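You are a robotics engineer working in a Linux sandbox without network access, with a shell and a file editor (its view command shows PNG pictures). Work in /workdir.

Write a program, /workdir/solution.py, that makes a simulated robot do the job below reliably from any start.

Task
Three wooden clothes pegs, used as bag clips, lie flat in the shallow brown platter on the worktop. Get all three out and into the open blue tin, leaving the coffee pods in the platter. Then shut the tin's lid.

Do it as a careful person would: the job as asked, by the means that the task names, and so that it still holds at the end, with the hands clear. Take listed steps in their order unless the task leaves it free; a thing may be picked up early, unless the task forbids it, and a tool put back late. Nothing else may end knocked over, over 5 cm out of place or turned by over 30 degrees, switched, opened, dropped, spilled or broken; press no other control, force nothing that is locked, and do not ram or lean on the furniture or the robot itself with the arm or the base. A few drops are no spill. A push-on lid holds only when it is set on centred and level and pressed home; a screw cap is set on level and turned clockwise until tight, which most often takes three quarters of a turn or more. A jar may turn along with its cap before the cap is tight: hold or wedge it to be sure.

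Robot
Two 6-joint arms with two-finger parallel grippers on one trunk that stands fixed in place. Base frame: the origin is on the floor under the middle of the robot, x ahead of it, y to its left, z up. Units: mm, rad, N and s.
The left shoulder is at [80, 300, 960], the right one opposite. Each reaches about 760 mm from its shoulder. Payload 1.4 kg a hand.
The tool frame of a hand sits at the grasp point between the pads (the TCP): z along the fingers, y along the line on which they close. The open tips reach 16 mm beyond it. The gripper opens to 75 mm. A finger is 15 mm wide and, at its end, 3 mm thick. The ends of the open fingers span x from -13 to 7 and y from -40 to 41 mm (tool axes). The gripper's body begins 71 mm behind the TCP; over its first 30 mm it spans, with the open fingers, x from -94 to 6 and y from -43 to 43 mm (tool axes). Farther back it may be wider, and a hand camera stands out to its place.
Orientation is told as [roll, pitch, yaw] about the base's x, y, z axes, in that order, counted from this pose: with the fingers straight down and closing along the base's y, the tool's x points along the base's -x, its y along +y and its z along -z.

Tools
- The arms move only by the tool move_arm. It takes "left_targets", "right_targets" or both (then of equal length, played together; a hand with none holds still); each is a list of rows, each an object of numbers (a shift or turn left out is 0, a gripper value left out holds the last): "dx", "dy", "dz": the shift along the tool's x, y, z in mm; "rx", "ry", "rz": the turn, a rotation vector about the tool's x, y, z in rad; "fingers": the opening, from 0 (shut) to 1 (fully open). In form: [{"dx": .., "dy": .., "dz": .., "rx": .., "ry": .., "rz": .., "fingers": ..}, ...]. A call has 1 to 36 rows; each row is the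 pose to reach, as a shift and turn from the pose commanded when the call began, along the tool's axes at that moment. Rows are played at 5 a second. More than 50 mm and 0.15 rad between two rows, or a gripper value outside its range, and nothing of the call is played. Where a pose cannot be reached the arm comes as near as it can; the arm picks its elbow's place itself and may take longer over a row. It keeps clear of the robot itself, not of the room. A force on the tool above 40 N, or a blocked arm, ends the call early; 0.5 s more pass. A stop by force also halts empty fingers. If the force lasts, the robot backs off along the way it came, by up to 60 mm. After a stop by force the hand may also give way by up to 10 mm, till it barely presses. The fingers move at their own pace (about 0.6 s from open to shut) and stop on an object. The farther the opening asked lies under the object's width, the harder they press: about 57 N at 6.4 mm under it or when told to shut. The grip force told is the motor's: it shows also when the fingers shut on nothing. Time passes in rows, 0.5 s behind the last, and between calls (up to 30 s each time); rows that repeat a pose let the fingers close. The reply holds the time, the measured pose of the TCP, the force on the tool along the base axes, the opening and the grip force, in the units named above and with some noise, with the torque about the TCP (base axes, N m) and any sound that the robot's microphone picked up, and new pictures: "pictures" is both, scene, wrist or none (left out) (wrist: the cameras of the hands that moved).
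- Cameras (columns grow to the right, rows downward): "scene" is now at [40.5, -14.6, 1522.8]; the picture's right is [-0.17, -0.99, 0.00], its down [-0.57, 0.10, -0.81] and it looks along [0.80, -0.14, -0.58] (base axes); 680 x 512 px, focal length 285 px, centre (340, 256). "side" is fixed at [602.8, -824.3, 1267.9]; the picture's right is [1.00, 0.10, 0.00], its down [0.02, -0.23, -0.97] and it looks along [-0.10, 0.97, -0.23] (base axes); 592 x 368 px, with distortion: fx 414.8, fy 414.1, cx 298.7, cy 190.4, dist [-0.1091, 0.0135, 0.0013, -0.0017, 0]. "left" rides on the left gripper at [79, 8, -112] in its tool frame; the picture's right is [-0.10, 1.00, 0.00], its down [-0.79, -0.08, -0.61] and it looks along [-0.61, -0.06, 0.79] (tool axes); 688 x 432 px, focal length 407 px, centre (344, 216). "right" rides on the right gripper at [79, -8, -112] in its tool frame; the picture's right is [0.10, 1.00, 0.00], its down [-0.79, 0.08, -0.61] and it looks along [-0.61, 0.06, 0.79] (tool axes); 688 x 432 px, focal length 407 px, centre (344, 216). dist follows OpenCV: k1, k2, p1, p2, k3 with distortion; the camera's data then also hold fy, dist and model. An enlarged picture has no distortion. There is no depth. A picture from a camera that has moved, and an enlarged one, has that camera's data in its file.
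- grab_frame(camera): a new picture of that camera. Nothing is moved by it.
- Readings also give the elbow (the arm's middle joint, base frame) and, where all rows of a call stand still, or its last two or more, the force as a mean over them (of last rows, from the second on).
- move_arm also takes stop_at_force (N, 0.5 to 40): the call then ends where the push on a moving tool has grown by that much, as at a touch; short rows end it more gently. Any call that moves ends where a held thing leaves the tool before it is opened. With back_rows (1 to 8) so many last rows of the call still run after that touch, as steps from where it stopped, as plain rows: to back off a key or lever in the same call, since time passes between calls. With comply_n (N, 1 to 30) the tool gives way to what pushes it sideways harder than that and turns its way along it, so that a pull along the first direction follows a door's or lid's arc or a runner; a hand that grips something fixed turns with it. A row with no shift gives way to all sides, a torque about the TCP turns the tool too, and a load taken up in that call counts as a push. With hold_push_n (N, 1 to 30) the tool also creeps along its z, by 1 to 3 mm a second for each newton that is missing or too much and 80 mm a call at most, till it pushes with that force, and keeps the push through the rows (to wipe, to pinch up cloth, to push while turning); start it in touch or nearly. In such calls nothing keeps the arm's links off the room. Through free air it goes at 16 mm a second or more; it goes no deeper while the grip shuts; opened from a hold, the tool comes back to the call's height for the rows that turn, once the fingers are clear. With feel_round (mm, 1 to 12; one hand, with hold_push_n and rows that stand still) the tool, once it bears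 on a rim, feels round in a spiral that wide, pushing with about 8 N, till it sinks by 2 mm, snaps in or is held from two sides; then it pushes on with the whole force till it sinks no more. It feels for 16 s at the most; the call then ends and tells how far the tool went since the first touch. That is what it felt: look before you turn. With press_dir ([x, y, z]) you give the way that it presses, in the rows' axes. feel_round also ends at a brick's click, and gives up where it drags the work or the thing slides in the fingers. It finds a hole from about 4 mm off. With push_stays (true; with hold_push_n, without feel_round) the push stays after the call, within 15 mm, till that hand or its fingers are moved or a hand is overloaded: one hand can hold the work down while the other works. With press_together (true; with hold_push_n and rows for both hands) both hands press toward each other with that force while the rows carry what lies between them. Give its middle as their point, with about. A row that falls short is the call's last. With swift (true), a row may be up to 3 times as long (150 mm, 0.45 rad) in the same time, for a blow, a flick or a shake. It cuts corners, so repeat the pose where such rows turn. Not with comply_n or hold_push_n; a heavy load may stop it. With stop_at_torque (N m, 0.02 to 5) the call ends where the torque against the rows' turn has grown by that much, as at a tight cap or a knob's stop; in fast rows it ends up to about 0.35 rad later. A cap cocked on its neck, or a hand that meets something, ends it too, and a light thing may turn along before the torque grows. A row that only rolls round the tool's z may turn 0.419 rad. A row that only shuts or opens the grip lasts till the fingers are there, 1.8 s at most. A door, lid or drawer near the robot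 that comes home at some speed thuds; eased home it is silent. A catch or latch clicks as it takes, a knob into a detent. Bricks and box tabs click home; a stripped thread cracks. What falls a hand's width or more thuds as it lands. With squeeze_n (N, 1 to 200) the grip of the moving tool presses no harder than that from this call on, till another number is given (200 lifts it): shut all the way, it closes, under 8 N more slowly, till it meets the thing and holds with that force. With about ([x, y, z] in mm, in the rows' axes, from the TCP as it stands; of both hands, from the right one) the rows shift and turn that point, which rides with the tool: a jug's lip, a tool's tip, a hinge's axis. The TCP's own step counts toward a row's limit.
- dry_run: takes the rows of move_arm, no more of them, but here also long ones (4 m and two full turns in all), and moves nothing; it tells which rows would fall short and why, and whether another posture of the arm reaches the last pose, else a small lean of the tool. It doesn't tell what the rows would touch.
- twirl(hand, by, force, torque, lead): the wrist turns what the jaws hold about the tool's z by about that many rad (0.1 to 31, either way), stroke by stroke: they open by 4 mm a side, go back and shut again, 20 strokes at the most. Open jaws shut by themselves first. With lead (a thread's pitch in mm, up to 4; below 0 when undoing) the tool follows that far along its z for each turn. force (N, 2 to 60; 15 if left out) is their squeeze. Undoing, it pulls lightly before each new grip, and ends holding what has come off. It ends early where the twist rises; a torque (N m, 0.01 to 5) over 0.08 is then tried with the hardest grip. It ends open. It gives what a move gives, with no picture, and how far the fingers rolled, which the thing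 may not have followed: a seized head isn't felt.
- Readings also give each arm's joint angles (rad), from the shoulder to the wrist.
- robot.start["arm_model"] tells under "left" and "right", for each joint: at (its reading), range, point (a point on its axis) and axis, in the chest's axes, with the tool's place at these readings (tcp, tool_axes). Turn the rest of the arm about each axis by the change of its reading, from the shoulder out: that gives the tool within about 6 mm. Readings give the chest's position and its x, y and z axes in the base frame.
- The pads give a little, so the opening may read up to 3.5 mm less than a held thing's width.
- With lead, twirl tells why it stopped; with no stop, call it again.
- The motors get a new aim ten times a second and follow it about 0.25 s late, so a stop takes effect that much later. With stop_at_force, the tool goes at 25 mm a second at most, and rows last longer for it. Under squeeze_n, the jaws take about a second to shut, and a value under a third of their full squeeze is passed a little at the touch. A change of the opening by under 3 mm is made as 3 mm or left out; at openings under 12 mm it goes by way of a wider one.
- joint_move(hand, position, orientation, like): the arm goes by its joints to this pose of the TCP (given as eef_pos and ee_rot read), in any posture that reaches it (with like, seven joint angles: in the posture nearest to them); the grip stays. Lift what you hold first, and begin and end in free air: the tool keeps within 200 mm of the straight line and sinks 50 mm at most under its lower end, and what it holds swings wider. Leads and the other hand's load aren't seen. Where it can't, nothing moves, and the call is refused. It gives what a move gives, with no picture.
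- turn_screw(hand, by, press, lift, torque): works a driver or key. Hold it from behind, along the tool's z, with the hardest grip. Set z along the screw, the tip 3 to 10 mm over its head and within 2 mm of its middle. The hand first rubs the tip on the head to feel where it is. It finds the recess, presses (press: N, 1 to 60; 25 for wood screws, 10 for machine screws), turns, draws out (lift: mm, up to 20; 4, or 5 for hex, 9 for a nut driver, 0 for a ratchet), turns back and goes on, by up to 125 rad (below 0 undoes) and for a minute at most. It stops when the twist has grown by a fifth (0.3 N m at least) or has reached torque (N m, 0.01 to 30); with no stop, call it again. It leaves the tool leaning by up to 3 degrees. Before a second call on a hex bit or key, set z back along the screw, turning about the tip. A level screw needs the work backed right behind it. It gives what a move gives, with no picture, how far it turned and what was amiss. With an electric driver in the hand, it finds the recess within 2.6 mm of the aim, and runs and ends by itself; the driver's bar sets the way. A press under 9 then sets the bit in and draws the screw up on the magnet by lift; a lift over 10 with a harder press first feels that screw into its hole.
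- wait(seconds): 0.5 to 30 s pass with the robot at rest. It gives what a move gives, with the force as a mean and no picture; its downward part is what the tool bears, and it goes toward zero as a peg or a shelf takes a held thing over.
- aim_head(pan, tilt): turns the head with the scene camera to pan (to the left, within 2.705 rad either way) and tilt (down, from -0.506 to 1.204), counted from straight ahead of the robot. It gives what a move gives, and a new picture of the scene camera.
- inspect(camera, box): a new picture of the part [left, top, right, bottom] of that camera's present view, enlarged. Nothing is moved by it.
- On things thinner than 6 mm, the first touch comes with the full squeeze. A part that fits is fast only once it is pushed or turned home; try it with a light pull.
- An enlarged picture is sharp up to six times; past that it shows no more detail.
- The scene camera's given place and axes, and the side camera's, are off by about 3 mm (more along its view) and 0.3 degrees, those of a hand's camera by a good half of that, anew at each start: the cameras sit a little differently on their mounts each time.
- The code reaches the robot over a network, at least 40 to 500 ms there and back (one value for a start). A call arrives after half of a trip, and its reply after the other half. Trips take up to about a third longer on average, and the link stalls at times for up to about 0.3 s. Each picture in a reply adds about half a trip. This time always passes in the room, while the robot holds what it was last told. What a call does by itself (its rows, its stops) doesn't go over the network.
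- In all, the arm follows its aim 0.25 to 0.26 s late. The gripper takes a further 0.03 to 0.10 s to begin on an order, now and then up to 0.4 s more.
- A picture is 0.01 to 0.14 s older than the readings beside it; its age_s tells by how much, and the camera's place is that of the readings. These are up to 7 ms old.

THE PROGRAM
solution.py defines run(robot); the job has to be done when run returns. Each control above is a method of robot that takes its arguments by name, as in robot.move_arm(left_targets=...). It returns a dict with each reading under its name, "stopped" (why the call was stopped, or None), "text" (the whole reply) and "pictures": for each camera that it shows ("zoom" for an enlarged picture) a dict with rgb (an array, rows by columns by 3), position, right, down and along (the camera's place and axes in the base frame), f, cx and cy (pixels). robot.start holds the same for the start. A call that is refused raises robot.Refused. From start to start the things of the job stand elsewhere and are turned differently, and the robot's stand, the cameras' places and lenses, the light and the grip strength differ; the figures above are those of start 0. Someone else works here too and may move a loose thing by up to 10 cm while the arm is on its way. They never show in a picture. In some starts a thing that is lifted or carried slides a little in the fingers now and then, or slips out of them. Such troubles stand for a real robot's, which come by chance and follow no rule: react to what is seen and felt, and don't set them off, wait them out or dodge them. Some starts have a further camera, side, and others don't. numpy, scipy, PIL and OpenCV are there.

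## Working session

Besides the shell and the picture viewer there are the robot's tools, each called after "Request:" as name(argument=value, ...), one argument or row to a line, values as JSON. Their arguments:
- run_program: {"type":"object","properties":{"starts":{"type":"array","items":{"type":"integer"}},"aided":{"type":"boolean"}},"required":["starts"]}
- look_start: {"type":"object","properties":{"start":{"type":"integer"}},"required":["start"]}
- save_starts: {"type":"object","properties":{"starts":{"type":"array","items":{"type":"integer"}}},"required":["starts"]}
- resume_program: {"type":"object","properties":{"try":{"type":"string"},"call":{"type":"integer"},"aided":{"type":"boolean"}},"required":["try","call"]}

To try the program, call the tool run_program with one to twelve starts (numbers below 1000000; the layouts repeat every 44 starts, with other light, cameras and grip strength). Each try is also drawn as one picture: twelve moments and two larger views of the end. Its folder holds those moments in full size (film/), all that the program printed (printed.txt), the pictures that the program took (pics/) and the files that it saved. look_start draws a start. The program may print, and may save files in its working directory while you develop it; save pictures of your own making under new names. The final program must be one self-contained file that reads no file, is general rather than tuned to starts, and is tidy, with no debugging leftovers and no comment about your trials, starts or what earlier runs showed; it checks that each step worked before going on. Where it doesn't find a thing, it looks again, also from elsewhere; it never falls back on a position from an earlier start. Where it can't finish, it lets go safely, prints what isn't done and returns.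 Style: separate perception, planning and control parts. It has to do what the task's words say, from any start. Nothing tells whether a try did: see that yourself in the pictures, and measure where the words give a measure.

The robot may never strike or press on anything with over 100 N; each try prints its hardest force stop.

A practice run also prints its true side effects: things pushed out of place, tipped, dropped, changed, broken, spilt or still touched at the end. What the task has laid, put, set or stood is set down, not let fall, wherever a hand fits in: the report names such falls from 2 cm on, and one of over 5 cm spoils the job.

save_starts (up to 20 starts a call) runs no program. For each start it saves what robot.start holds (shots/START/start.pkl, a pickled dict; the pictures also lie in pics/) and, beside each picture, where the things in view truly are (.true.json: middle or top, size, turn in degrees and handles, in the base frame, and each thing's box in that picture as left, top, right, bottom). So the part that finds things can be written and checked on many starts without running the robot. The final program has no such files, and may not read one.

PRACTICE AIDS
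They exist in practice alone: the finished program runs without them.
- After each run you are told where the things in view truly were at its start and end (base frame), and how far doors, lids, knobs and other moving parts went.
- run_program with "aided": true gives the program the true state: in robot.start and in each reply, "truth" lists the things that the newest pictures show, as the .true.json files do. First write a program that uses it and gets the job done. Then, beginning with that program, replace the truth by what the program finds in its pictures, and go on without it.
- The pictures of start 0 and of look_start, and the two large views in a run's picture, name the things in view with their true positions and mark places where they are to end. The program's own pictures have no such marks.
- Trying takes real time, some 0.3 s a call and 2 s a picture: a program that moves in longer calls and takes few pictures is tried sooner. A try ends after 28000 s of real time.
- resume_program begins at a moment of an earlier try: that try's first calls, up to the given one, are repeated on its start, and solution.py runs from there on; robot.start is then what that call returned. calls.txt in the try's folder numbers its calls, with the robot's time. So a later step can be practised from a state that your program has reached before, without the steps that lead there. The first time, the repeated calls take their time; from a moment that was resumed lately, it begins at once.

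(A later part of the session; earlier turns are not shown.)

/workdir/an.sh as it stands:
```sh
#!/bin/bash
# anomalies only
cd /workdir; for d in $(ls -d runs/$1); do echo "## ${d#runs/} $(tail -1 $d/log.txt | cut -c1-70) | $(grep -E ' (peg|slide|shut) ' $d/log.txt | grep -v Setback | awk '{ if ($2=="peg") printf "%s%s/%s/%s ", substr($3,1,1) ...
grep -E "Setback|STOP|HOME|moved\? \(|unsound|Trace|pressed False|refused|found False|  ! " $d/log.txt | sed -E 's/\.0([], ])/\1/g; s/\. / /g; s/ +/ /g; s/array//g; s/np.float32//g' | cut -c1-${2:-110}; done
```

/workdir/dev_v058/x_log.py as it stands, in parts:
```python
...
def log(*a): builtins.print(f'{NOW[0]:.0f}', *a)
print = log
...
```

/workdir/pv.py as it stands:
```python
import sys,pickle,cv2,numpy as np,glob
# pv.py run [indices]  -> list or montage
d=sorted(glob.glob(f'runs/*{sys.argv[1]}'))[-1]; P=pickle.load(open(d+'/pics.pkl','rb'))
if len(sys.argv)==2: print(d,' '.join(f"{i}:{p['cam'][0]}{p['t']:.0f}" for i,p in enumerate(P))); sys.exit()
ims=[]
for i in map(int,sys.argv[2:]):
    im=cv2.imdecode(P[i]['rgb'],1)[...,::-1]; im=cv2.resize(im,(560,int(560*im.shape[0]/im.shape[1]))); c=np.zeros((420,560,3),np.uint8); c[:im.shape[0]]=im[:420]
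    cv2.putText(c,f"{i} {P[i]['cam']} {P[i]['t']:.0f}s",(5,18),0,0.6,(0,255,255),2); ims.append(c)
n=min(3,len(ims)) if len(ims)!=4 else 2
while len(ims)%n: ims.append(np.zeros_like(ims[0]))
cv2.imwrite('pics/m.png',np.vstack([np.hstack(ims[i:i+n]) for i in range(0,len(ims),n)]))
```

View /workdir/runs/059_start184/film.png

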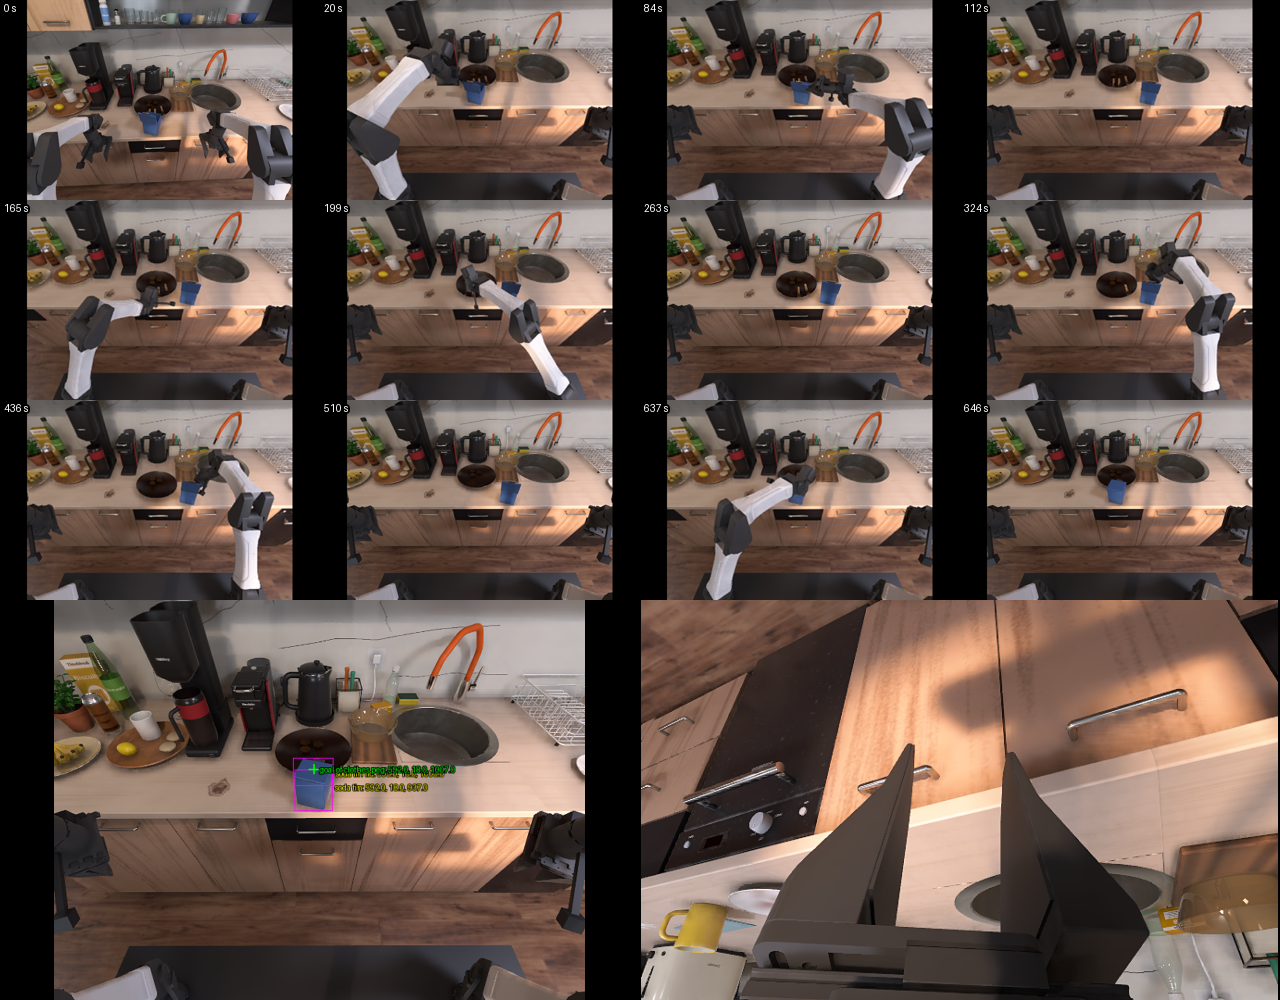

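Request:
run_program(
  starts=[193,194,195,196,197,199,200,201,202,204,205,206],
)

```text
start 193: the program ran to its end; ended at 388 s after 297 calls; force stops 0; side effects: none; picture: runs/060_start193/film.png
truly, at the start (base frame, mm): clothes peg middle [705.0, -105.0, 891.0], turned 0.0 degrees; soda tin middle [539.0, 110.0, 937.0], turned 32.0 degrees; clothes peg middle [702.0, -145.0, 891.0], turned 0.0 degrees; clothes peg middle [734.0, -198.0, 891.0], turned 8.0 degrees; soda tin lid middle [507.0, 162.0, 1040.0], turned to 105.0 degrees (shut 0.0, open 105.0); cutlery drawer middle [700.0, -138.0, 728.0], slid to 0.0 (shut 0.0, open 368.0); platter middle [760.0, -130.0, 899.0], turned 0.0 degrees; baking cupboard door middle [525.0, 212.0, 494.0], turned to 0.0 degrees (shut 0.0, open 105.0); coffee pod middle [771.0, -100.0, 897.0], turned 0.0 degrees; coffee pad middle [800.0, 450.0, 899.0], turned 0.0 degrees; coffee pod middle [800.0, -150.0, 897.0], turned 0.0 degrees; coffee jug middle [801.0, 312.0, 1010.0], turned 150.0 degrees; sink left door middle [525.0, -478.0, 494.0], turned to 0.0 degrees (shut 0.0, open 105.0)
truly, at the end (base frame, mm): clothes peg middle [538.0, 114.0, 896.0], turned -111.0 degrees; soda tin middle [539.0, 110.0, 937.0], turned 32.0 degrees; clothes peg middle [554.0, 122.0, 889.0], turned -47.0 degrees; clothes peg middle [550.0, 111.0, 906.0], turned -54.0 degrees; soda tin lid middle [539.0, 108.0, 1000.0], turned to -0.0 degrees (shut 0.0, open 105.0)
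truly, parts that move: soda tin lid turns from 0 (shut) to 105 (open) degrees: 105 at the start, -0 to 105 on the way, -0 at the end; cutlery drawer slides from 0 (shut) to 368 (open) mm: 0 at the start, 0 to 0 on the way, 0 at the end; baking cupboard door turns from 0 (shut) to 105 (open) degrees: 0 at the start, 0 to 0 on the way, 0 at the end; sink left door turns from 0 (shut) to 105 (open) degrees: 0 at the start, 0 to 0 on the way, 0 at the end; coffee maker switch turns from -10 (shut) to 10 (open) degrees: -10 at the start, -10 to -10 on the way, -10 at the end; pod machine lid turns from 0 (shut) to 100 (open) degrees: -0 at the start, -0 to -0 on the way, -0 at the end; pod coffee machine cup key slides from 0 (shut) to 3 (open) mm: -0 at the start, -0 to -0 on the way, -0 at the end; kettle lid turns from 0 (shut) to 82 (open) degrees: -0 at the start, -0 to -0 on the way, -0 at the end

start 194: the program ran to its end; ended at 367 s after 339 calls; force stops 0; side effects: none; picture: runs/060_start194/film.png
truly, at the start (base frame, mm): clothes peg middle [605.0, 95.0, 891.0], turned 0.0 degrees; soda tin middle [440.0, 205.0, 937.0], turned 107.0 degrees; clothes peg middle [602.0, 55.0, 891.0], turned 0.0 degrees; clothes peg middle [634.0, 2.0, 891.0], turned 8.0 degrees; soda tin lid middle [382.0, 187.0, 1040.0], turned to 105.0 degrees (shut 0.0, open 105.0); coffee maker switch middle [646.0, 460.0, 898.0], turned to -10.0 degrees (shut -10.0, open 10.0); sink left door middle [425.0, -278.0, 494.0], turned to 0.0 degrees (shut 0.0, open 105.0); baking cupboard door middle [425.0, 412.0, 494.0], turned to 0.0 degrees (shut 0.0, open 105.0)
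truly, at the end (base frame, mm): clothes peg middle [467.0, 215.0, 890.0], turned -65.0 degrees; soda tin middle [440.0, 205.0, 937.0], turned 107.0 degrees; clothes peg middle [430.0, 193.0, 896.0], turned -41.0 degrees; clothes peg middle [443.0, 212.0, 889.0], turned -73.0 degrees; soda tin lid middle [441.0, 206.0, 1000.0], turned to -0.0 degrees (shut 0.0, open 105.0); coffee maker switch middle [646.0, 460.0, 898.0], turned to -10.0 degrees (shut -10.0, open 10.0)
truly, parts that move: soda tin lid turns from 0 (shut) to 105 (open) degrees: 105 at the start, -0 to 105 on the way, -0 at the end; coffee maker switch turns from -10 (shut) to 10 (open) degrees: -10 at the start, -10 to -10 on the way, -10 at the end; sink left door turns from 0 (shut) to 105 (open) degrees: 0 at the start, 0 to 0 on the way, 0 at the end; baking cupboard door turns from 0 (shut) to 105 (open) degrees: 0 at the start, 0 to 0 on the way, 0 at the end; pod machine lid turns from 0 (shut) to 100 (open) degrees: -0 at the start, -0 to -0 on the way, -0 at the end; cutlery drawer slides from 0 (shut) to 368 (open) mm: 0 at the start, 0 to 0 on the way, 0 at the end; kettle lid turns from 0 (shut) to 82 (open) degrees: -0 at the start, -0 to -0 on the way, -0 at the end; pod coffee machine cup key slides from 0 (shut) to 3 (open) mm: -0 at the start, -0 to -0 on the way, -0 at the end

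start 195: the program ran to its end; ended at 345 s after 353 calls; force stops 0; side effects: none; picture: runs/060_start195/film.png
truly, at the start (base frame, mm): clothes peg middle [605.0, -5.0, 891.0], turned 0.0 degrees; soda tin middle [436.0, 158.0, 937.0], turned -139.0 degrees; clothes peg middle [602.0, -45.0, 891.0], turned 0.0 degrees; clothes peg middle [634.0, -98.0, 891.0], turned 8.0 degrees; soda tin lid middle [476.0, 112.0, 1040.0], turned to 105.0 degrees (shut 0.0, open 105.0); coffee maker switch middle [646.0, 360.0, 898.0], turned to -10.0 degrees (shut -10.0, open 10.0); baking cupboard door middle [425.0, 312.0, 494.0], turned to 0.0 degrees (shut 0.0, open 105.0); sink left door middle [425.0, -378.0, 494.0], turned to 0.0 degrees (shut 0.0, open 105.0); cutlery drawer middle [600.0, -38.0, 728.0], slid to 0.0 (shut 0.0, open 368.0); coffee jug middle [701.0, 412.0, 1010.0], turned 150.0 degrees; platter middle [660.0, -30.0, 899.0], turned 0.0 degrees
truly, at the end (base frame, mm): clothes peg middle [448.0, 142.0, 889.0], turned 41.0 degrees; soda tin middle [437.0, 160.0, 937.0], turned -139.0 degrees; clothes peg middle [422.0, 165.0, 889.0], turned 34.0 degrees; clothes peg middle [433.0, 155.0, 890.0], turned 33.0 degrees; soda tin lid middle [436.0, 161.0, 1000.0], turned to -0.0 degrees (shut 0.0, open 105.0); coffee maker switch middle [646.0, 360.0, 898.0], turned to -10.0 degrees (shut -10.0, open 10.0)
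truly, parts that move: soda tin lid turns from 0 (shut) to 105 (open) degrees: 105 at the start, -0 to 105 on the way, -0 at the end; coffee maker switch turns from -10 (shut) to 10 (open) degrees: -10 at the start, -10 to -10 on the way, -10 at the end; baking cupboard door turns from 0 (shut) to 105 (open) degrees: 0 at the start, 0 to 0 on the way, 0 at the end; sink left door turns from 0 (shut) to 105 (open) degrees: 0 at the start, 0 to 0 on the way, 0 at the end; cutlery drawer slides from 0 (shut) to 368 (open) mm: 0 at the start, 0 to 0 on the way, 0 at the end; pod machine lid turns from 0 (shut) to 100 (open) degrees: -0 at the start, -0 to -0 on the way, -0 at the end; pod coffee machine cup key slides from 0 (shut) to 3 (open) mm: -0 at the start, -0 to -0 on the way, -0 at the end; kettle lid turns from 0 (shut) to 82 (open) degrees: -0 at the start, -0 to -0 on the way, -0 at the end

start 196: the program ran to its end; ended at 411 s after 374 calls; force stops 0; side effects: none; picture: runs/060_start196/film.png
truly, at the start (base frame, mm): clothes peg middle [605.0, -5.0, 891.0], turned 0.0 degrees; soda tin middle [426.0, 102.0, 937.0], turned -151.0 degrees; clothes peg middle [602.0, -45.0, 891.0], turned 0.0 degrees; clothes peg middle [634.0, -98.0, 891.0], turned 8.0 degrees; soda tin lid middle [455.0, 49.0, 1040.0], turned to 105.0 degrees (shut 0.0, open 105.0); baking cupboard door middle [425.0, 312.0, 494.0], turned to 0.0 degrees (shut 0.0, open 105.0); sink left door middle [425.0, -378.0, 494.0], turned to 0.0 degrees (shut 0.0, open 105.0); cutlery drawer middle [600.0, -38.0, 728.0], slid to 0.0 (shut 0.0, open 368.0); coffee jug middle [701.0, 412.0, 1010.0], turned 150.0 degrees; platter middle [660.0, -30.0, 899.0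], turned 0.0 degrees
truly, at the end (base frame, mm): clothes peg middle [430.0, 93.0, 890.0], turned 39.0 degrees; soda tin middle [425.0, 106.0, 937.0], turned -153.0 degrees; clothes peg middle [411.0, 117.0, 889.0], turned 40.0 degrees; clothes peg middle [428.0, 106.0, 889.0], turned 39.0 degrees; soda tin lid middle [424.0, 107.0, 1000.0], turned to -0.0 degrees (shut 0.0, open 105.0); coffee maker switch middle [646.0, 360.0, 898.0], turned to -10.0 degrees (shut -10.0, open 10.0)
truly, parts that move: soda tin lid turns from 0 (shut) to 105 (open) degrees: 105 at the start, -0 to 105 on the way, -0 at the end; baking cupboard door turns from 0 (shut) to 105 (open) degrees: 0 at the start, 0 to 0 on the way, 0 at the end; sink left door turns from 0 (shut) to 105 (open) degrees: 0 at the start, 0 to 0 on the way, 0 at the end; cutlery drawer slides from 0 (shut) to 368 (open) mm: 0 at the start, 0 to 0 on the way, 0 at the end; coffee maker switch turns from -10 (shut) to 10 (open) degrees: -10 at the start, -10 to -10 on the way, -10 at the end; pod machine lid turns from 0 (shut) to 100 (open) degrees: -0 at the start, -0 to -0 on the way, -0 at the end; kettle lid turns from 0 (shut) to 82 (open) degrees: -0 at the start, -0 to -0 on the way, -0 at the end

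start 197: the program ran to its end; ended at 449 s after 443 calls; force stops 0; side effects: none; picture: runs/060_start197/film.png
truly, at the start (base frame, mm): clothes peg middle [605.0, -55.0, 891.0], turned 0.0 degrees; soda tin middle [429.0, 164.0, 937.0], turned 39.0 degrees; clothes peg middle [602.0, -95.0, 891.0], turned 0.0 degrees; clothes peg middle [634.0, -148.0, 891.0], turned 8.0 degrees; soda tin lid middle [391.0, 211.0, 1040.0], turned to 105.0 degrees (shut 0.0, open 105.0); cutlery drawer middle [600.0, -88.0, 728.0], slid to 0.0 (shut 0.0, open 368.0); platter middle [660.0, -80.0, 899.0], turned 0.0 degrees; baking cupboard door middle [425.0, 262.0, 494.0], turned to 0.0 degrees (shut 0.0, open 105.0); sink left door middle [425.0, -428.0, 494.0], turned to 0.0 degrees (shut 0.0, open 105.0); coffee jug middle [701.0, 362.0, 1010.0], turned 150.0 degrees; coffee pod middle [700.0, -100.0, 897.0], turned 0.0 degrees; coffee pod middle [671.0, -50.0, 897.0], turned 0.0 degrees; coffee pad middle [700.0, 500.0, 899.0], turned 0.0 degrees
truly, at the end (base frame, mm): clothes peg middle [434.0, 163.0, 889.0], turned 39.0 degrees; soda tin middle [434.0, 165.0, 937.0], turned 40.0 degrees; clothes peg middle [415.0, 176.0, 889.0], turned 50.0 degrees; clothes peg middle [431.0, 156.0, 899.0], turned 100.0 degrees; soda tin lid middle [435.0, 164.0, 1000.0], turned to -0.0 degrees (shut 0.0, open 105.0); coffee maker switch middle [646.0, 310.0, 898.0], turned to -10.0 degrees (shut -10.0, open 10.0)
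truly, parts that move: soda tin lid turns from 0 (shut) to 105 (open) degrees: 105 at the start, -0 to 105 on the way, -0 at the end; cutlery drawer slides from 0 (shut) to 368 (open) mm: 0 at the start, 0 to 0 on the way, 0 at the end; baking cupboard door turns from 0 (shut) to 105 (open) degrees: 0 at the start, 0 to 0 on the way, 0 at the end; sink left door turns from 0 (shut) to 105 (open) degrees: 0 at the start, 0 to 0 on the way, 0 at the end; coffee maker switch turns from -10 (shut) to 10 (open) degrees: -10 at the start, -10 to -10 on the way, -10 at the end; pod machine lid turns from 0 (shut) to 100 (open) degrees: -0 at the start, -0 to -0 on the way, -0 at the end; pod coffee machine cup key slides from 0 (shut) to 3 (open) mm: -0 at the start, -0 to -0 on the way, -0 at the end; kettle lid turns from 0 (shut) to 82 (open) degrees: -0 at the start, -0 to -0 on the way, -0 at the end

start 199: the program ran to its end; ended at 492 s after 483 calls; force stops 0; side effects: none; picture: runs/060_start199/film.png
truly, at the start (base frame, mm): clothes peg middle [605.0, -5.0, 891.0], turned 0.0 degrees; soda tin middle [478.0, 200.0, 937.0], turned 124.0 degrees; clothes peg middle [602.0, -45.0, 891.0], turned 0.0 degrees; clothes peg middle [634.0, -98.0, 891.0], turned 8.0 degrees; soda tin lid middle [428.0, 166.0, 1040.0], turned to 105.0 degrees (shut 0.0, open 105.0); baking cupboard door middle [425.0, 312.0, 494.0], turned to 0.0 degrees (shut 0.0, open 105.0); sink left door middle [425.0, -378.0, 494.0], turned to 0.0 degrees (shut 0.0, open 105.0); cutlery drawer middle [600.0, -38.0, 728.0], slid to 0.0 (shut 0.0, open 368.0); coffee jug middle [701.0, 412.0, 1010.0], turned 150.0 degrees; platter middle [660.0, -30.0, 899.0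], turned 0.0 degrees
truly, at the end (base frame, mm): clothes peg middle [481.0, 205.0, 889.0], turned -56.0 degrees; soda tin middle [481.0, 195.0, 937.0], turned 125.0 degrees; clothes peg middle [452.0, 182.0, 890.0], turned -59.0 degrees; clothes peg middle [464.0, 185.0, 890.0], turned -59.0 degrees; soda tin lid middle [482.0, 196.0, 1000.0], turned to -0.0 degrees (shut 0.0, open 105.0); coffee maker switch middle [646.0, 360.0, 898.0], turned to -10.0 degrees (shut -10.0, open 10.0)
truly, parts that move: soda tin lid turns from 0 (shut) to 105 (open) degrees: 105 at the start, -0 to 105 on the way, -0 at the end; baking cupboard door turns from 0 (shut) to 105 (open) degrees: 0 at the start, 0 to 0 on the way, 0 at the end; sink left door turns from 0 (shut) to 105 (open) degrees: 0 at the start, 0 to 0 on the way, 0 at the end; cutlery drawer slides from 0 (shut) to 368 (open) mm: 0 at the start, 0 to 0 on the way, 0 at the end; coffee maker switch turns from -10 (shut) to 10 (open) degrees: -10 at the start, -10 to -10 on the way, -10 at the end; pod machine lid turns from 0 (shut) to 100 (open) degrees: -0 at the start, -0 to -0 on the way, -0 at the end; pod coffee machine cup key slides from 0 (shut) to 3 (open) mm: -0 at the start, -0 to -0 on the way, -0 at the end; kettle lid turns from 0 (shut) to 82 (open) degrees: -0 at the start, -0 to -0 on the way, -0 at the end

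start 200: the program ran to its end; ended at 670 s after 532 calls; force stops 0; side effects: none; picture: runs/060_start200/film.png
truly, at the start (base frame, mm): clothes peg middle [605.0, 95.0, 891.0], turned 0.0 degrees; soda tin middle [422.0, 72.0, 937.0], turned 17.0 degrees; clothes peg middle [602.0, 55.0, 891.0], turned 0.0 degrees; clothes peg middle [634.0, 2.0, 891.0], turned 8.0 degrees; soda tin lid middle [404.0, 130.0, 1040.0], turned to 105.0 degrees (shut 0.0, open 105.0); sink left door middle [425.0, -278.0, 494.0], turned to 0.0 degrees (shut 0.0, open 105.0); cutlery drawer middle [600.0, 62.0, 728.0], slid to 0.0 (shut 0.0, open 368.0); coffee pod middle [671.0, 100.0, 897.0], turned 0.0 degrees; platter middle [660.0, 70.0, 899.0], turned 0.0 degrees; baking cupboard door middle [425.0, 412.0, 494.0], turned to 0.0 degrees (shut 0.0, open 105.0)
truly, at the end (base frame, mm): clothes peg middle [427.0, 70.0, 889.0], turned 21.0 degrees; soda tin middle [421.0, 73.0, 937.0], turned 19.0 degrees; clothes peg middle [431.0, 49.0, 890.0], turned 8.0 degrees; clothes peg middle [412.0, 78.0, 890.0], turned 23.0 degrees; soda tin lid middle [422.0, 72.0, 1000.0], turned to -0.0 degrees (shut 0.0, open 105.0); coffee maker switch middle [646.0, 460.0, 898.0], turned to -10.0 degrees (shut -10.0, open 10.0)
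truly, parts that move: soda tin lid turns from 0 (shut) to 105 (open) degrees: 105 at the start, -0 to 105 on the way, -0 at the end; sink left door turns from 0 (shut) to 105 (open) degrees: 0 at the start, 0 to 0 on the way, 0 at the end; cutlery drawer slides from 0 (shut) to 368 (open) mm: 0 at the start, 0 to 0 on the way, 0 at the end; baking cupboard door turns from 0 (shut) to 105 (open) degrees: 0 at the start, 0 to 0 on the way, 0 at the end; coffee maker switch turns from -10 (shut) to 10 (open) degrees: -10 at the start, -10 to -10 on the way, -10 at the end; pod machine lid turns from 0 (shut) to 100 (open) degrees: -0 at the start, -0 to -0 on the way, -0 at the end; kettle lid turns from 0 (shut) to 82 (open) degrees: -0 at the start, -0 to -0 on the way, -0 at the end; pod coffee machine cup key slides from 0 (shut) to 3 (open) mm: -0 at the start, -0 to -0 on the way, -0 at the end

start 201: the program ran to its end; ended at 392 s after 323 calls; force stops 0; side effects: none; picture: runs/060_start201/film.png
truly, at the start (base frame, mm): clothes peg middle [605.0, -5.0, 891.0], turned 0.0 degrees; soda tin middle [451.0, 208.0, 937.0], turned -97.0 degrees; clothes peg middle [602.0, -45.0, 891.0], turned 0.0 degrees; clothes peg middle [634.0, -98.0, 891.0], turned 8.0 degrees; soda tin lid middle [511.0, 201.0, 1040.0], turned to 105.0 degrees (shut 0.0, open 105.0); coffee maker switch middle [646.0, 360.0, 898.0], turned to -10.0 degrees (shut -10.0, open 10.0); baking cupboard door middle [425.0, 312.0, 494.0], turned to 0.0 degrees (shut 0.0, open 105.0); sink left door middle [425.0, -378.0, 494.0], turned to 0.0 degrees (shut 0.0, open 105.0); cutlery drawer middle [600.0, -38.0, 728.0], slid to 0.0 (shut 0.0, open 368.0);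 coffee jug middle [701.0, 412.0, 1010.0], turned 150.0 degrees; platter middle [660.0, -30.0, 899.0], turned 0.0 degrees
truly, at the end (base frame, mm): clothes peg middle [458.0, 211.0, 889.0], turned -91.0 degrees; soda tin middle [451.0, 207.0, 937.0], turned -97.0 degrees; clothes peg middle [479.0, 212.0, 890.0], turned -90.0 degrees; clothes peg middle [438.0, 210.0, 889.0], turned 79.0 degrees; soda tin lid middle [450.0, 207.0, 1000.0], turned to -0.0 degrees (shut 0.0, open 105.0); coffee maker switch middle [646.0, 360.0, 898.0], turned to -10.0 degrees (shut -10.0, open 10.0)
truly, parts that move: soda tin lid turns from 0 (shut) to 105 (open) degrees: 105 at the start, -0 to 105 on the way, -0 at the end; coffee maker switch turns from -10 (shut) to 10 (open) degrees: -10 at the start, -10 to -10 on the way, -10 at the end; baking cupboard door turns from 0 (shut) to 105 (open) degrees: 0 at the start, 0 to 0 on the way, 0 at the end; sink left door turns from 0 (shut) to 105 (open) degrees: 0 at the start, 0 to 0 on the way, 0 at the end; cutlery drawer slides from 0 (shut) to 368 (open) mm: 0 at the start, 0 to 0 on the way, 0 at the end; pod machine lid turns from 0 (shut) to 100 (open) degrees: -0 at the start, -0 to -0 on the way, -0 at the end; pod coffee machine cup key slides from 0 (shut) to 3 (open) mm: -0 at the start, -0 to -0 on the way, -0 at the end; kettle lid turns from 0 (shut) to 82 (open) degrees: -0 at the start, -0 to -0 on the way, -0 at the end

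start 202: the program ran to its end; ended at 512 s after 385 calls; force stops 0; side effects: none; picture: runs/060_start202/film.png
truly, at the start (base frame, mm): clothes peg middle [605.0, -5.0, 891.0], turned 0.0 degrees; soda tin middle [439.0, 173.0, 937.0], turned 60.0 degrees; clothes peg middle [602.0, -45.0, 891.0], turned 0.0 degrees; clothes peg middle [634.0, -98.0, 891.0], turned 8.0 degrees; soda tin lid middle [386.0, 203.0, 1040.0], turned to 105.0 degrees (shut 0.0, open 105.0); coffee maker switch middle [646.0, 360.0, 898.0], turned to -10.0 degrees (shut -10.0, open 10.0); baking cupboard door middle [425.0, 312.0, 494.0], turned to 0.0 degrees (shut 0.0, open 105.0); sink left door middle [425.0, -378.0, 494.0], turned to 0.0 degrees (shut 0.0, open 105.0); cutlery drawer middle [600.0, -38.0, 728.0], slid to 0.0 (shut 0.0, open 368.0); coffee jug middle [701.0, 412.0, 1010.0], turned 150.0 degrees; platter middle [660.0, -30.0, 899.0], turned 0.0 degrees
truly, at the end (base frame, mm): clothes peg middle [421.0, 192.0, 889.0], turned -115.0 degrees; soda tin middle [439.0, 172.0, 937.0], turned 60.0 degrees; clothes peg middle [444.0, 177.0, 889.0], turned -120.0 degrees; clothes peg middle [462.0, 152.0, 890.0], turned 54.0 degrees; soda tin lid middle [440.0, 171.0, 1000.0], turned to -0.0 degrees (shut 0.0, open 105.0); coffee maker switch middle [646.0, 360.0, 898.0], turned to -10.0 degrees (shut -10.0, open 10.0)
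truly, parts that move: soda tin lid turns from 0 (shut) to 105 (open) degrees: 105 at the start, -0 to 105 on the way, -0 at the end; coffee maker switch turns from -10 (shut) to 10 (open) degrees: -10 at the start, -10 to -10 on the way, -10 at the end; baking cupboard door turns from 0 (shut) to 105 (open) degrees: 0 at the start, 0 to 0 on the way, 0 at the end; sink left door turns from 0 (shut) to 105 (open) degrees: 0 at the start, 0 to 0 on the way, 0 at the end; cutlery drawer slides from 0 (shut) to 368 (open) mm: 0 at the start, 0 to 0 on the way, 0 at the end; pod machine lid turns from 0 (shut) to 100 (open) degrees: -0 at the start, -0 to -0 on the way, -0 at the end; pod coffee machine cup key slides from 0 (shut) to 3 (open) mm: -0 at the start, -0 to -0 on the way, -0 at the end; kettle lid turns from 0 (shut) to 82 (open) degrees: -0 at the start, -0 to -0 on the way, -0 at the end

start 204: the program ran to its end; ended at 389 s after 353 calls; force stops 0; side effects: none; picture: runs/060_start204/film.png
truly, at the start (base frame, mm): clothes peg middle [605.0, -205.0, 891.0], turned 0.0 degrees; soda tin middle [458.0, -10.0, 937.0], turned 145.0 degrees; clothes peg middle [602.0, -245.0, 891.0], turned 0.0 degrees; clothes peg middle [634.0, -298.0, 891.0], turned 8.0 degrees; soda tin lid middle [423.0, -60.0, 1040.0], turned to 105.0 degrees (shut 0.0, open 105.0); cutlery drawer middle [600.0, -238.0, 728.0], slid to 0.0 (shut 0.0, open 368.0); platter middle [660.0, -230.0, 899.0], turned 0.0 degrees; coffee maker switch middle [646.0, 160.0, 898.0], turned to -10.0 degrees (shut -10.0, open 10.0); coffee pod middle [671.0, -200.0, 897.0], turned 0.0 degrees; coffee pod middle [700.0, -250.0, 897.0], turned 0.0 degrees; coffee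 pad middle [700.0, 350.0, 899.0], turned 0.0 degrees; lemon middle [670.0, 490.0, 913.0], turned 80.0 degrees; coffee pod middle [717.0, -200.0, 897.0], turned 0.0 degrees; coffee jug middle [701.0, 212.0, 1010.0], turned 150.0 degrees; pan cupboard door middle [425.0, 457.0, 494.0], turned to 0.0 degrees (shut 0.0, open 105.0); round tray middle [730.0, 435.0, 892.0], turned 0.0 degrees
truly, at the end (base frame, mm): clothes peg middle [443.0, -32.0, 889.0], turned -24.0 degrees; soda tin middle [458.0, -13.0, 937.0], turned 146.0 degrees; clothes peg middle [449.0, -19.0, 890.0], turned -24.0 degrees; clothes peg middle [463.0, 0.0, 889.0], turned -26.0 degrees; soda tin lid middle [459.0, -12.0, 1000.0], turned to -0.0 degrees (shut 0.0, open 105.0); lemon middle [670.0, 490.0, 913.0], turned 80.0 degrees
truly, parts that move: soda tin lid turns from 0 (shut) to 105 (open) degrees: 105 at the start, -0 to 105 on the way, -0 at the end; cutlery drawer slides from 0 (shut) to 368 (open) mm: 0 at the start, 0 to 0 on the way, 0 at the end; coffee maker switch turns from -10 (shut) to 10 (open) degrees: -10 at the start, -10 to -10 on the way, -10 at the end; pan cupboard door turns from 0 (shut) to 105 (open) degrees: 0 at the start, 0 to 0 on the way, 0 at the end; pod machine lid turns from 0 (shut) to 100 (open) degrees: -0 at the start, -0 to -0 on the way, -0 at the end; kettle lid turns from 0 (shut) to 82 (open) degrees: -0 at the start, -0 to -0 on the way, -0 at the end

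start 205: the program ran to its end; ended at 445 s after 387 calls; force stops 0; side effects: none; picture: runs/060_start205/film.png
truly, at the start (base frame, mm): clothes peg middle [605.0, -5.0, 891.0], turned 0.0 degrees; soda tin middle [447.0, 230.0, 937.0], turned 14.0 degrees; clothes peg middle [602.0, -45.0, 891.0], turned 0.0 degrees; clothes peg middle [634.0, -98.0, 891.0], turned 8.0 degrees; soda tin lid middle [432.0, 289.0, 1040.0], turned to 105.0 degrees (shut 0.0, open 105.0); coffee maker switch middle [646.0, 360.0, 898.0], turned to -10.0 degrees (shut -10.0, open 10.0); sink left door middle [425.0, -378.0, 494.0], turned to 0.0 degrees (shut 0.0, open 105.0); baking cupboard door middle [425.0, 312.0, 494.0], turned to 0.0 degrees (shut 0.0, open 105.0); cutlery drawer middle [600.0, -38.0, 728.0], slid to 0.0 (shut 0.0, open 368.0); coffee jug middle [701.0, 412.0, 1010.0], turned 150.0 degrees; coffee pad middle [700.0, 550.0, 899.0], turned 0.0 degrees; platter middle [660.0, -30.0, 899.0], turned 0.0 degrees
truly, at the end (base frame, mm): clothes peg middle [457.0, 210.0, 890.0], turned 24.0 degrees; soda tin middle [450.0, 231.0, 937.0], turned 14.0 degrees; clothes peg middle [439.0, 241.0, 889.0], turned 24.0 degrees; clothes peg middle [449.0, 221.0, 890.0], turned 21.0 degrees; soda tin lid middle [450.0, 229.0, 1000.0], turned to -0.0 degrees (shut 0.0, open 105.0); coffee maker switch middle [646.0, 360.0, 898.0], turned to -10.0 degrees (shut -10.0, open 10.0)
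truly, parts that move: soda tin lid turns from 0 (shut) to 105 (open) degrees: 105 at the start, -0 to 105 on the way, -0 at the end; coffee maker switch turns from -10 (shut) to 10 (open) degrees: -10 at the start, -10 to -10 on the way, -10 at the end; sink left door turns from 0 (shut) to 105 (open) degrees: 0 at the start, 0 to 0 on the way, 0 at the end; baking cupboard door turns from 0 (shut) to 105 (open) degrees: 0 at the start, 0 to 0 on the way, 0 at the end; cutlery drawer slides from 0 (shut) to 368 (open) mm: 0 at the start, 0 to 0 on the way, 0 at the end; pod machine lid turns from 0 (shut) to 100 (open) degrees: -0 at the start, -0 to -0 on the way, -0 at the end; pod coffee machine cup key slides from 0 (shut) to 3 (open) mm: -0 at the start, -0 to -0 on the way, -0 at the end

start 206: the program ran to its end; ended at 345 s after 368 calls; force stops 0; side effects: none; picture: runs/060_start206/film.png
truly, at the start (base frame, mm): clothes peg middle [605.0, -5.0, 891.0], turned 0.0 degrees; soda tin middle [424.0, 36.0, 937.0], turned -1.0 degrees; clothes peg middle [602.0, -45.0, 891.0], turned 0.0 degrees; clothes peg middle [634.0, -98.0, 891.0], turned 8.0 degrees; soda tin lid middle [425.0, 97.0, 1040.0], turned to 105.0 degrees (shut 0.0, open 105.0); coffee maker switch middle [646.0, 360.0, 898.0], turned to -10.0 degrees (shut -10.0, open 10.0); baking cupboard door middle [425.0, 312.0, 494.0], turned to 0.0 degrees (shut 0.0, open 105.0); sink left door middle [425.0, -378.0, 494.0], turned to 0.0 degrees (shut 0.0, open 105.0); cutlery drawer middle [600.0, -38.0, 728.0], slid to 0.0 (shut 0.0, open 368.0); coffee jug middle [701.0, 412.0, 1010.0], turned 150.0 degrees; platter middle [660.0, -30.0, 899.0], turned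 0.0 degrees
truly, at the end (base frame, mm): clothes peg middle [423.0, 45.0, 890.0], turned 6.0 degrees; soda tin middle [429.0, 33.0, 937.0], turned -1.0 degrees; clothes peg middle [424.0, 20.0, 889.0], turned -10.0 degrees; clothes peg middle [434.0, 33.0, 895.0], turned -3.0 degrees; soda tin lid middle [429.0, 32.0, 1000.0], turned to -0.0 degrees (shut 0.0, open 105.0); coffee maker switch middle [646.0, 360.0, 898.0], turned to -10.0 degrees (shut -10.0, open 10.0)
truly, parts that move: soda tin lid turns from 0 (shut) to 105 (open) degrees: 105 at the start, -0 to 105 on the way, -0 at the end; coffee maker switch turns from -10 (shut) to 10 (open) degrees: -10 at the start, -10 to -10 on the way, -10 at the end; baking cupboard door turns from 0 (shut) to 105 (open) degrees: 0 at the start, 0 to 0 on the way, 0 at the end; sink left door turns from 0 (shut) to 105 (open) degrees: 0 at the start, 0 to 0 on the way, 0 at the end; cutlery drawer slides from 0 (shut) to 368 (open) mm: 0 at the start, 0 to 0 on the way, 0 at the end; pod machine lid turns from 0 (shut) to 100 (open) degrees: -0 at the start, -0 to -0 on the way, -0 at the end; kettle lid turns from 0 (shut) to 82 (open) degrees: -0 at the start, -0 to -0 on the way, -0 at the end; pod coffee machine cup key slides from 0 (shut) to 3 (open) mm: -0 at the start, -0 to -0 on the way, -0 at the end
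```

```bash
cd /workdir && ./an.sh '060*' 170; grep -h lookalikes runs/060*/log.txt | cut -c1-120 | grep -v '\[\] \[\]'; cmp solution.py runs/060_start206/solution.py && echo same
```

```text
## 060_start193 385 The pegs are in the tin and its lid is shut. | r2/389/102 r5/391/104 r4/389/103 Sp Ll18 
## 060_start194 365 The pegs are in the tin and its lid is shut. | l6/55/29 l20/60/30 r8/430/115 Ll5 
## 060_start195 343 The pegs are in the tin and its lid is shut. | l2/74/34 l0/74/33 l29/56/30 Ll15 
## 060_start196 409 The pegs are in the tin and its lid is shut. | r3/234/39 l1/60/29 l0/70/33 l70/57/30 St Ll15 
26 moved? (([38.3, 39.4]), -12, 105) [3700, 0, 5892]
26 Setback: the tin has been moved
## 060_start197 447 The pegs are in the tin and its lid is shut. | l1/63/31 l23/60/30 l12/89/32 r10/306/71 r2/293/70 Ll5 
38 Setback: the peg is not where it was
105 Setback: the fingers did not get the peg
## 060_start199 490 The pegs are in the tin and its lid is shut. | l1/61/30 l0/72/33 l103/61/30 l39/56/29 l37/56/29 l13/56/29 Ll6 
68 Setback: the fingers did not get the peg
285 Setback: the peg is not where it was
324 Setback: the peg is not where it was
## 060_start200 667 The pegs are in the tin and its lid is shut. | r5/137/37 r12/137/37 l33/125/37 l80/59/29 St l19/140/31 St Ll6 
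178 Setback: the fingers did not get the peg
245 Setback: the fingers did not get the peg
## 060_start201 389 The pegs are in the tin and its lid is shut. | l5/142/41 l91/65/31 l0/173/49 Ll48 
## 060_start202 508 The pegs are in the tin and its lid is shut. | l4/93/32 l1/119/38 l166/72/31 Ll5 
## 060_start204 386 The pegs are in the tin and its lid is shut. | r4/123/38 r2/153/38 r0/154/38 r0/128/39 Lr6 
37 Setback: the peg is not where it was
## 060_start205 442 The pegs are in the tin and its lid is shut. | l1/61/29 l0/71/32 l150/59/31 l4/67/32 Ll5 
279 STOP 236 stopped in row 5 (left hand): the held thing left the tool; the commanded pose is now the measured one
279 Setback: the arm did not get there: stopped in row 5 (left hand): the held thing left the tool; the commanded pose is now the measured one
279 Setback: the peg did not get into the tin
## 060_start206 343 The pegs are in the tin and its lid is shut. | l2/66/31 r5/104/35 r4/160/35 Ll5 
319 ! 343 left hand out of reach, approached as far as the arm can: row 1 (row 1: joint 4 at its end (1 is at the shoulder); short by 4 mm and 0 rad)
334 ! 357 left hand out of reach, approached as far as the arm can: row 1 (row 1: joint 4 at its end (1 is at the shoulder); short by 13 mm and 0 rad)
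335 ! 358 left hand out of reach, approached as far as the arm can: row 1 (row 1: joint 4 at its end (1 is at the shoulder); short by 4 mm and 0 rad)
same
```

```bash
cd /workdir && sed -n '/^2[4-9][0-9] /p;/^3[0-3][0-9] /p' runs/060_start205/log.txt | cut -c1-150; for s in 197 199 200; do echo "== $s"; grep -B9 -A3 "did not get the peg" runs/060_start$s/log.txt | grep -v tracked | cut -c1-140; done
```

```text
252   sight platter [-4. -3. -1.] [-1.4 -0.2  1.7] 0.41 [2267, 2267, 2260]
252   confirm 0.03 [-1.3 -1.   0. ] 0.74
252   refit [0. 0. 0.] 0 True 144 [-21.8  -0.2   0.9  -0.   37.8   0.9]
264    tracked 6 [2 2 6] [1 2 2] [ 2.  1. -8.]
269   touch [0.5 0.  3. ]
271   grip 11.4
276    tracked 5 [ 3  3 15] [ 2  1 11] [-0. -3. 10.]
276   viewpoint True 0 [-22.2  -5.5  13.7   0.   -0.   -0. ]
279    STOP 236 stopped in row 5 (left hand): the held thing left the tool; the commanded pose is now the measured one
279 Setback: the arm did not get there: stopped in row 5 (left hand): the held thing left the tool; the commanded pose is now the measured one
279 Setback: the peg did not get into the tin
294    found True [0.65]
294 scene [450.3 227.6] 105 105 [655.8 -30.6] [[545.0, -32.0]] 3 stowed 2
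294 peg left [544.6 -32.5 905.5] -19 4 67 32
311   sight platter [-5. -2. -1.] [-1.9 -0.7  0.5] 0.65 [2758, 2759, 2757]
311   confirm 0.11 [-2.3 -0.3  0.7] 0.63
311   refit [0. 0. 0.] 0 True 4 [-19.   -0.5   0.7  -0.   19.4   0.7]
321    tracked 5 [0 2 5] [0 2 5] [ 1. -2. -7.]
330   touch [ 4.1 -3.  -0.9]
332   grip 11.6
337    tracked 5 [ 5  5 16] [0 2 5] [-0. -2. 10.]
337   viewpoint True 1 [-36.2  -7.   14.1  -0.   -0.   -0. ]
== 197
57 scene [432.  164.5] 129 105 [662.3 -81.4] [[636.0, -150.0], [605.0, -97.0], [607.0, -56.0]] 3 stowed 0
57 peg left [604.8 -96.6 891. ] -21 23 60 30
78   sight platter [-1. -6.  4.] [ 0.1 -3.1 -2.1] 0.45 [4415, 4425, 4424]
78   confirm 0.6 [0.6 0.1 0. ] 0.62
78   refit [0.6 0.1 0. ] 2 True 20 [-21.2  -0.3   0.9  -0.   30.5   0.8]
97   touch [ 6.  -2.9 -1.4]
100   grip 0.0
105 Setback: the fingers did not get the peg
119    found True [0.93, 0.9, 0.8]
119 scene [431.9 164.5] 129 105 [662.1 -81.5] [[638.0, -150.0], [628.0, -117.0], [607.0, -56.0]] 3 stowed 0
119 peg left [607.3 -56.3 891. ] -1 12 89 32
== 199
6   viewpoint True 4 [-15.9  20.4  28.    0.1  -0.   -0. ]
33   sight tin [1. 4. 3.] [ 0.3 -0.5 -2.6] 0.94 [38478, 38423, 38441]
43   sight platter [-2.  0. -4.] [ 0.4 -0.8 -0.4] 0.37 [2877, 2876, 2877]
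43   confirm 0.71 [ 1.8 -0.1  0. ] 0.52
43   refit [ 1.8 -0.1  0. ] -1 True 1 [-19.3  -0.    0.8  -0.   28.    0.8]
60   touch [ 4.2 -3.5  4. ]
62   grip 0.0
68 Setback: the fingers did not get the peg
82    found True [0.77, 0.77, 0.73]
82 scene [477.5 195.3] -148 105 [658.1 -31.4] [[618.0, -77.0], [642.0, -99.0], [603.0, -8.0]] 3 stowed 0
82 peg left [602.5  -8.2 891. ] -19 0 72 33
== 200
137 scene [421.4  75.2] 107 105 [658.2  73.2] [[606.0, 98.0], [600.0, 58.0]] 3 stowed 1
137 peg right [599.9  57.7 891. ] -1 12 137 37
150   sight platter [-2.  0. -6.] [-3.  -0.7 -0.1] 0.47 [3776, 3782, 3781]
150   confirm 0.75 [0. 0. 0.] 0.58
150   refit [0. 0. 0.] 0 True 11 [-0.9  0.3  0.8  0.  32.7  0.8]
169   touch [ 0.4  0.2 -0.1]
171   grip 0.4
178 Setback: the fingers did not get the peg
186    found True [0.68, 0.61]
186 scene [421.2  75.1] 107 105 [659.1  73.3] [[602.0, 102.0], [629.0, 78.0]] 3 stowed 1
186 peg left [602.4 102.1 891. ] -21 33 125 37
186   viewpoint True 4 [-44.   -2.7  30.3   0.1   0.   -0. ]
200   sight tin [-10.  -6.   7.] [-2.6 -1.   3.1] 0.88 [24134, 24132, 24133]
215   sight platter [-5.  0.  2.] [-1.6 -1.8  3.8] 0.62 [2993, 2988, 2985]
215   confirm 0.3 [0. 0. 0.] -0.01
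215   refit [0. 0. 0.] 0 True 46 [-21.1  -0.5   0.6  -0.1  15.    0.6]
236   touch [ 1.7 -1.3  3.3]
238   grip 0.0
245 Setback: the fingers did not get the peg
255    found True [0.84, 0.8]
255 scene [421.1  75.1] 107 105 [658.5  73.1] [[633.0, 15.0], [613.0, 78.0]] 3 stowed 1
255 peg left [612.8  77.8 891. ] -21 80 59 29
```

```bash
cd /workdir && cat > t_gr.py <<'E'
import glob,re,numpy as np
np.set_printoptions(precision=1,suppress=True,linewidth=200)
rows=[]
def arr(s): return np.array([float(x) for x in re.findall(r'-?\d+\.?\d*(?:e-?\d+)?',s)])
for f in sorted(glob.glob('runs/0[3-6]*/log.txt')):
    L=open(f).read().splitlines()
    for i,l in enumerate(L):
        if re.match(r'\d+\s+grip ',l):
            blk=L[max(0,i-12):i]
            def last(k): return next((x for x in blk[::-1] if re.match(r'\d+\s+'+k,x)),None)
            pg,rf,tc,cf,sg=last('peg '),last('refit'),last('touch'),last('confirm'),last('sight platter')
            if not(pg and rf and tc and cf and sg): continue
            w=float(l.split()[-1]); p=arr(re.search(r'\[.*?\]',pg)[0]); ch=arr(re.findall(r'\[.*?\]',rf)[-1]); t=arr(re.search(r'\[.*?\]',tc)[0])
            nxt=next((x for x in L[i:] if re.match(r'\d+ scene',x)),'')
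            rows.append((f[5:-8],l.split()[0],pg.split()[2][0],w,p,ch,t,float(cf.split()[2]),float(cf.split()[-1]),re.search(r'\[\[.*\]\]|\[\]',nxt)[0] if nxt else '',int(rf.split('True')[-1].split('False')[-1].split()[0])))
print(len(rows),'grasps', sum(not 6<r[3]<16 for r in rows),'missed')
for r in rows:
    if not 6<r[3]<16: print(r[0],r[1],r[2],r[3],r[4][:2],'hold,az,tilt,lean',r[5][:4],'touch',r[6],'cf',r[7],r[8],r[9])
ok=[r for r in rows if 6<r[3]<16]
for name,sel in (('tail',lambda r:r[5][0]<-10),('mid',lambda r:abs(r[5][0])<=10),('head',lambda r:r[5][0]>10)):
    print(name,sum(map(sel,rows)),sum(map(sel,rows))-sum(map(sel,ok)))
print(np.percentile([r[6] for r in ok],[5,25,50,75,95],axis=0))
E
python3 t_gr.py
```

```text
251 grasps 9 missed
039_start133 194 r 0.0 [593.7 -45.7] hold,az,tilt,lean [0.8 0.3 0.6 0. ] touch [ 3.8  2.8 -1.2] cf 0.72 0.59 [[601.0, -6.0], [606.0, -75.0]]
039_start133 389 r 0.0 [601.   -5.3] hold,az,tilt,lean [-19.4   6.7   0.8   0.2] touch [0.3 0.7 7.7] cf 0.47 0.34 [[599.0, -7.0]]
040_start135 252 r 0.0 [ 618.3 -145.4] hold,az,tilt,lean [-19.    0.1   0.7  -0. ] touch [ 5.5  1.  -6.6] cf 0.71 0.58 [[612.0, -91.0]]
042_start168 236 r 0.0 [ 656.2 -383.3] hold,az,tilt,lean [18.7 -0.6  0.7  0. ] touch [-2.9 -0.1 -2. ] cf 0.71 0.58 [[702.0, -341.0]]
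059_start186 188 l 0.0 [603.8  53.3] hold,az,tilt,lean [-19.    0.    0.7  -0. ] touch [-0.1  0.1 -3. ] cf 0.54 0.37 [[633.0, -40.0], [614.0, 2.0]]
060_start197 100 l 0.0 [604.8 -96.6] hold,az,tilt,lean [-21.2  -0.3   0.9  -0. ] touch [ 6.  -2.9 -1.4] cf 0.6 0.62 [[638.0, -150.0], [628.0, -117.0], [607.0, -56.0]]
060_start199 62 l 0.0 [599.9 -47.6] hold,az,tilt,lean [-19.3  -0.    0.8  -0. ] touch [ 4.2 -3.5  4. ] cf 0.71 0.52 [[618.0, -77.0], [642.0, -99.0], [603.0, -8.0]]
060_start200 171 r 0.4 [599.9  57.7] hold,az,tilt,lean [-0.9  0.3  0.8  0. ] touch [ 0.4  0.2 -0.1] cf 0.75 0.58 [[602.0, 102.0], [629.0, 78.0]]
060_start200 238 l 0.0 [602.4 102.1] hold,az,tilt,lean [-21.1  -0.5   0.6  -0.1] touch [ 1.7 -1.3  3.3] cf 0.3 -0.01 [[633.0, 15.0], [613.0, 78.0]]
tail 128 6
mid 81 2
head 42 1
[[-1.2 -3.  -4.7]
 [ 0.4 -1.1 -2. ]
 [ 1.9 -0.2 -0.8]
 [ 3.9  0.7  0.2]
 [ 6.1  2.   2.1]]
```

```bash
cd /workdir && python3 pv.py 060_start200 | tr ' ' '\n' | grep -E ':[lrs]|:z(13[0-9]|18[0-9]|25[0-9])' | tr '\n' ' '
```

```text
0:s7 4:l7 5:r7 9:r26 16:r38 23:r78 29:z131 30:s137 31:z137 32:z137 37:r150 38:z180 39:s186 40:z186 41:z186 47:l200 56:l215 59:z250 60:s255 61:z255 62:z255 69:l270 78:l316 89:s367 95:r380 98:s431 107:l446 117:l492 127:s544 134:r559 137:s607 145:l626 152:s667 
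```

```bash
cd /workdir && python3 ov.py 3 060_start200:32:r 060_start200:37 060_start200:41:r 060_start200:56 060_start200:62:r 060_start200:69
```

```text
(no output)
```

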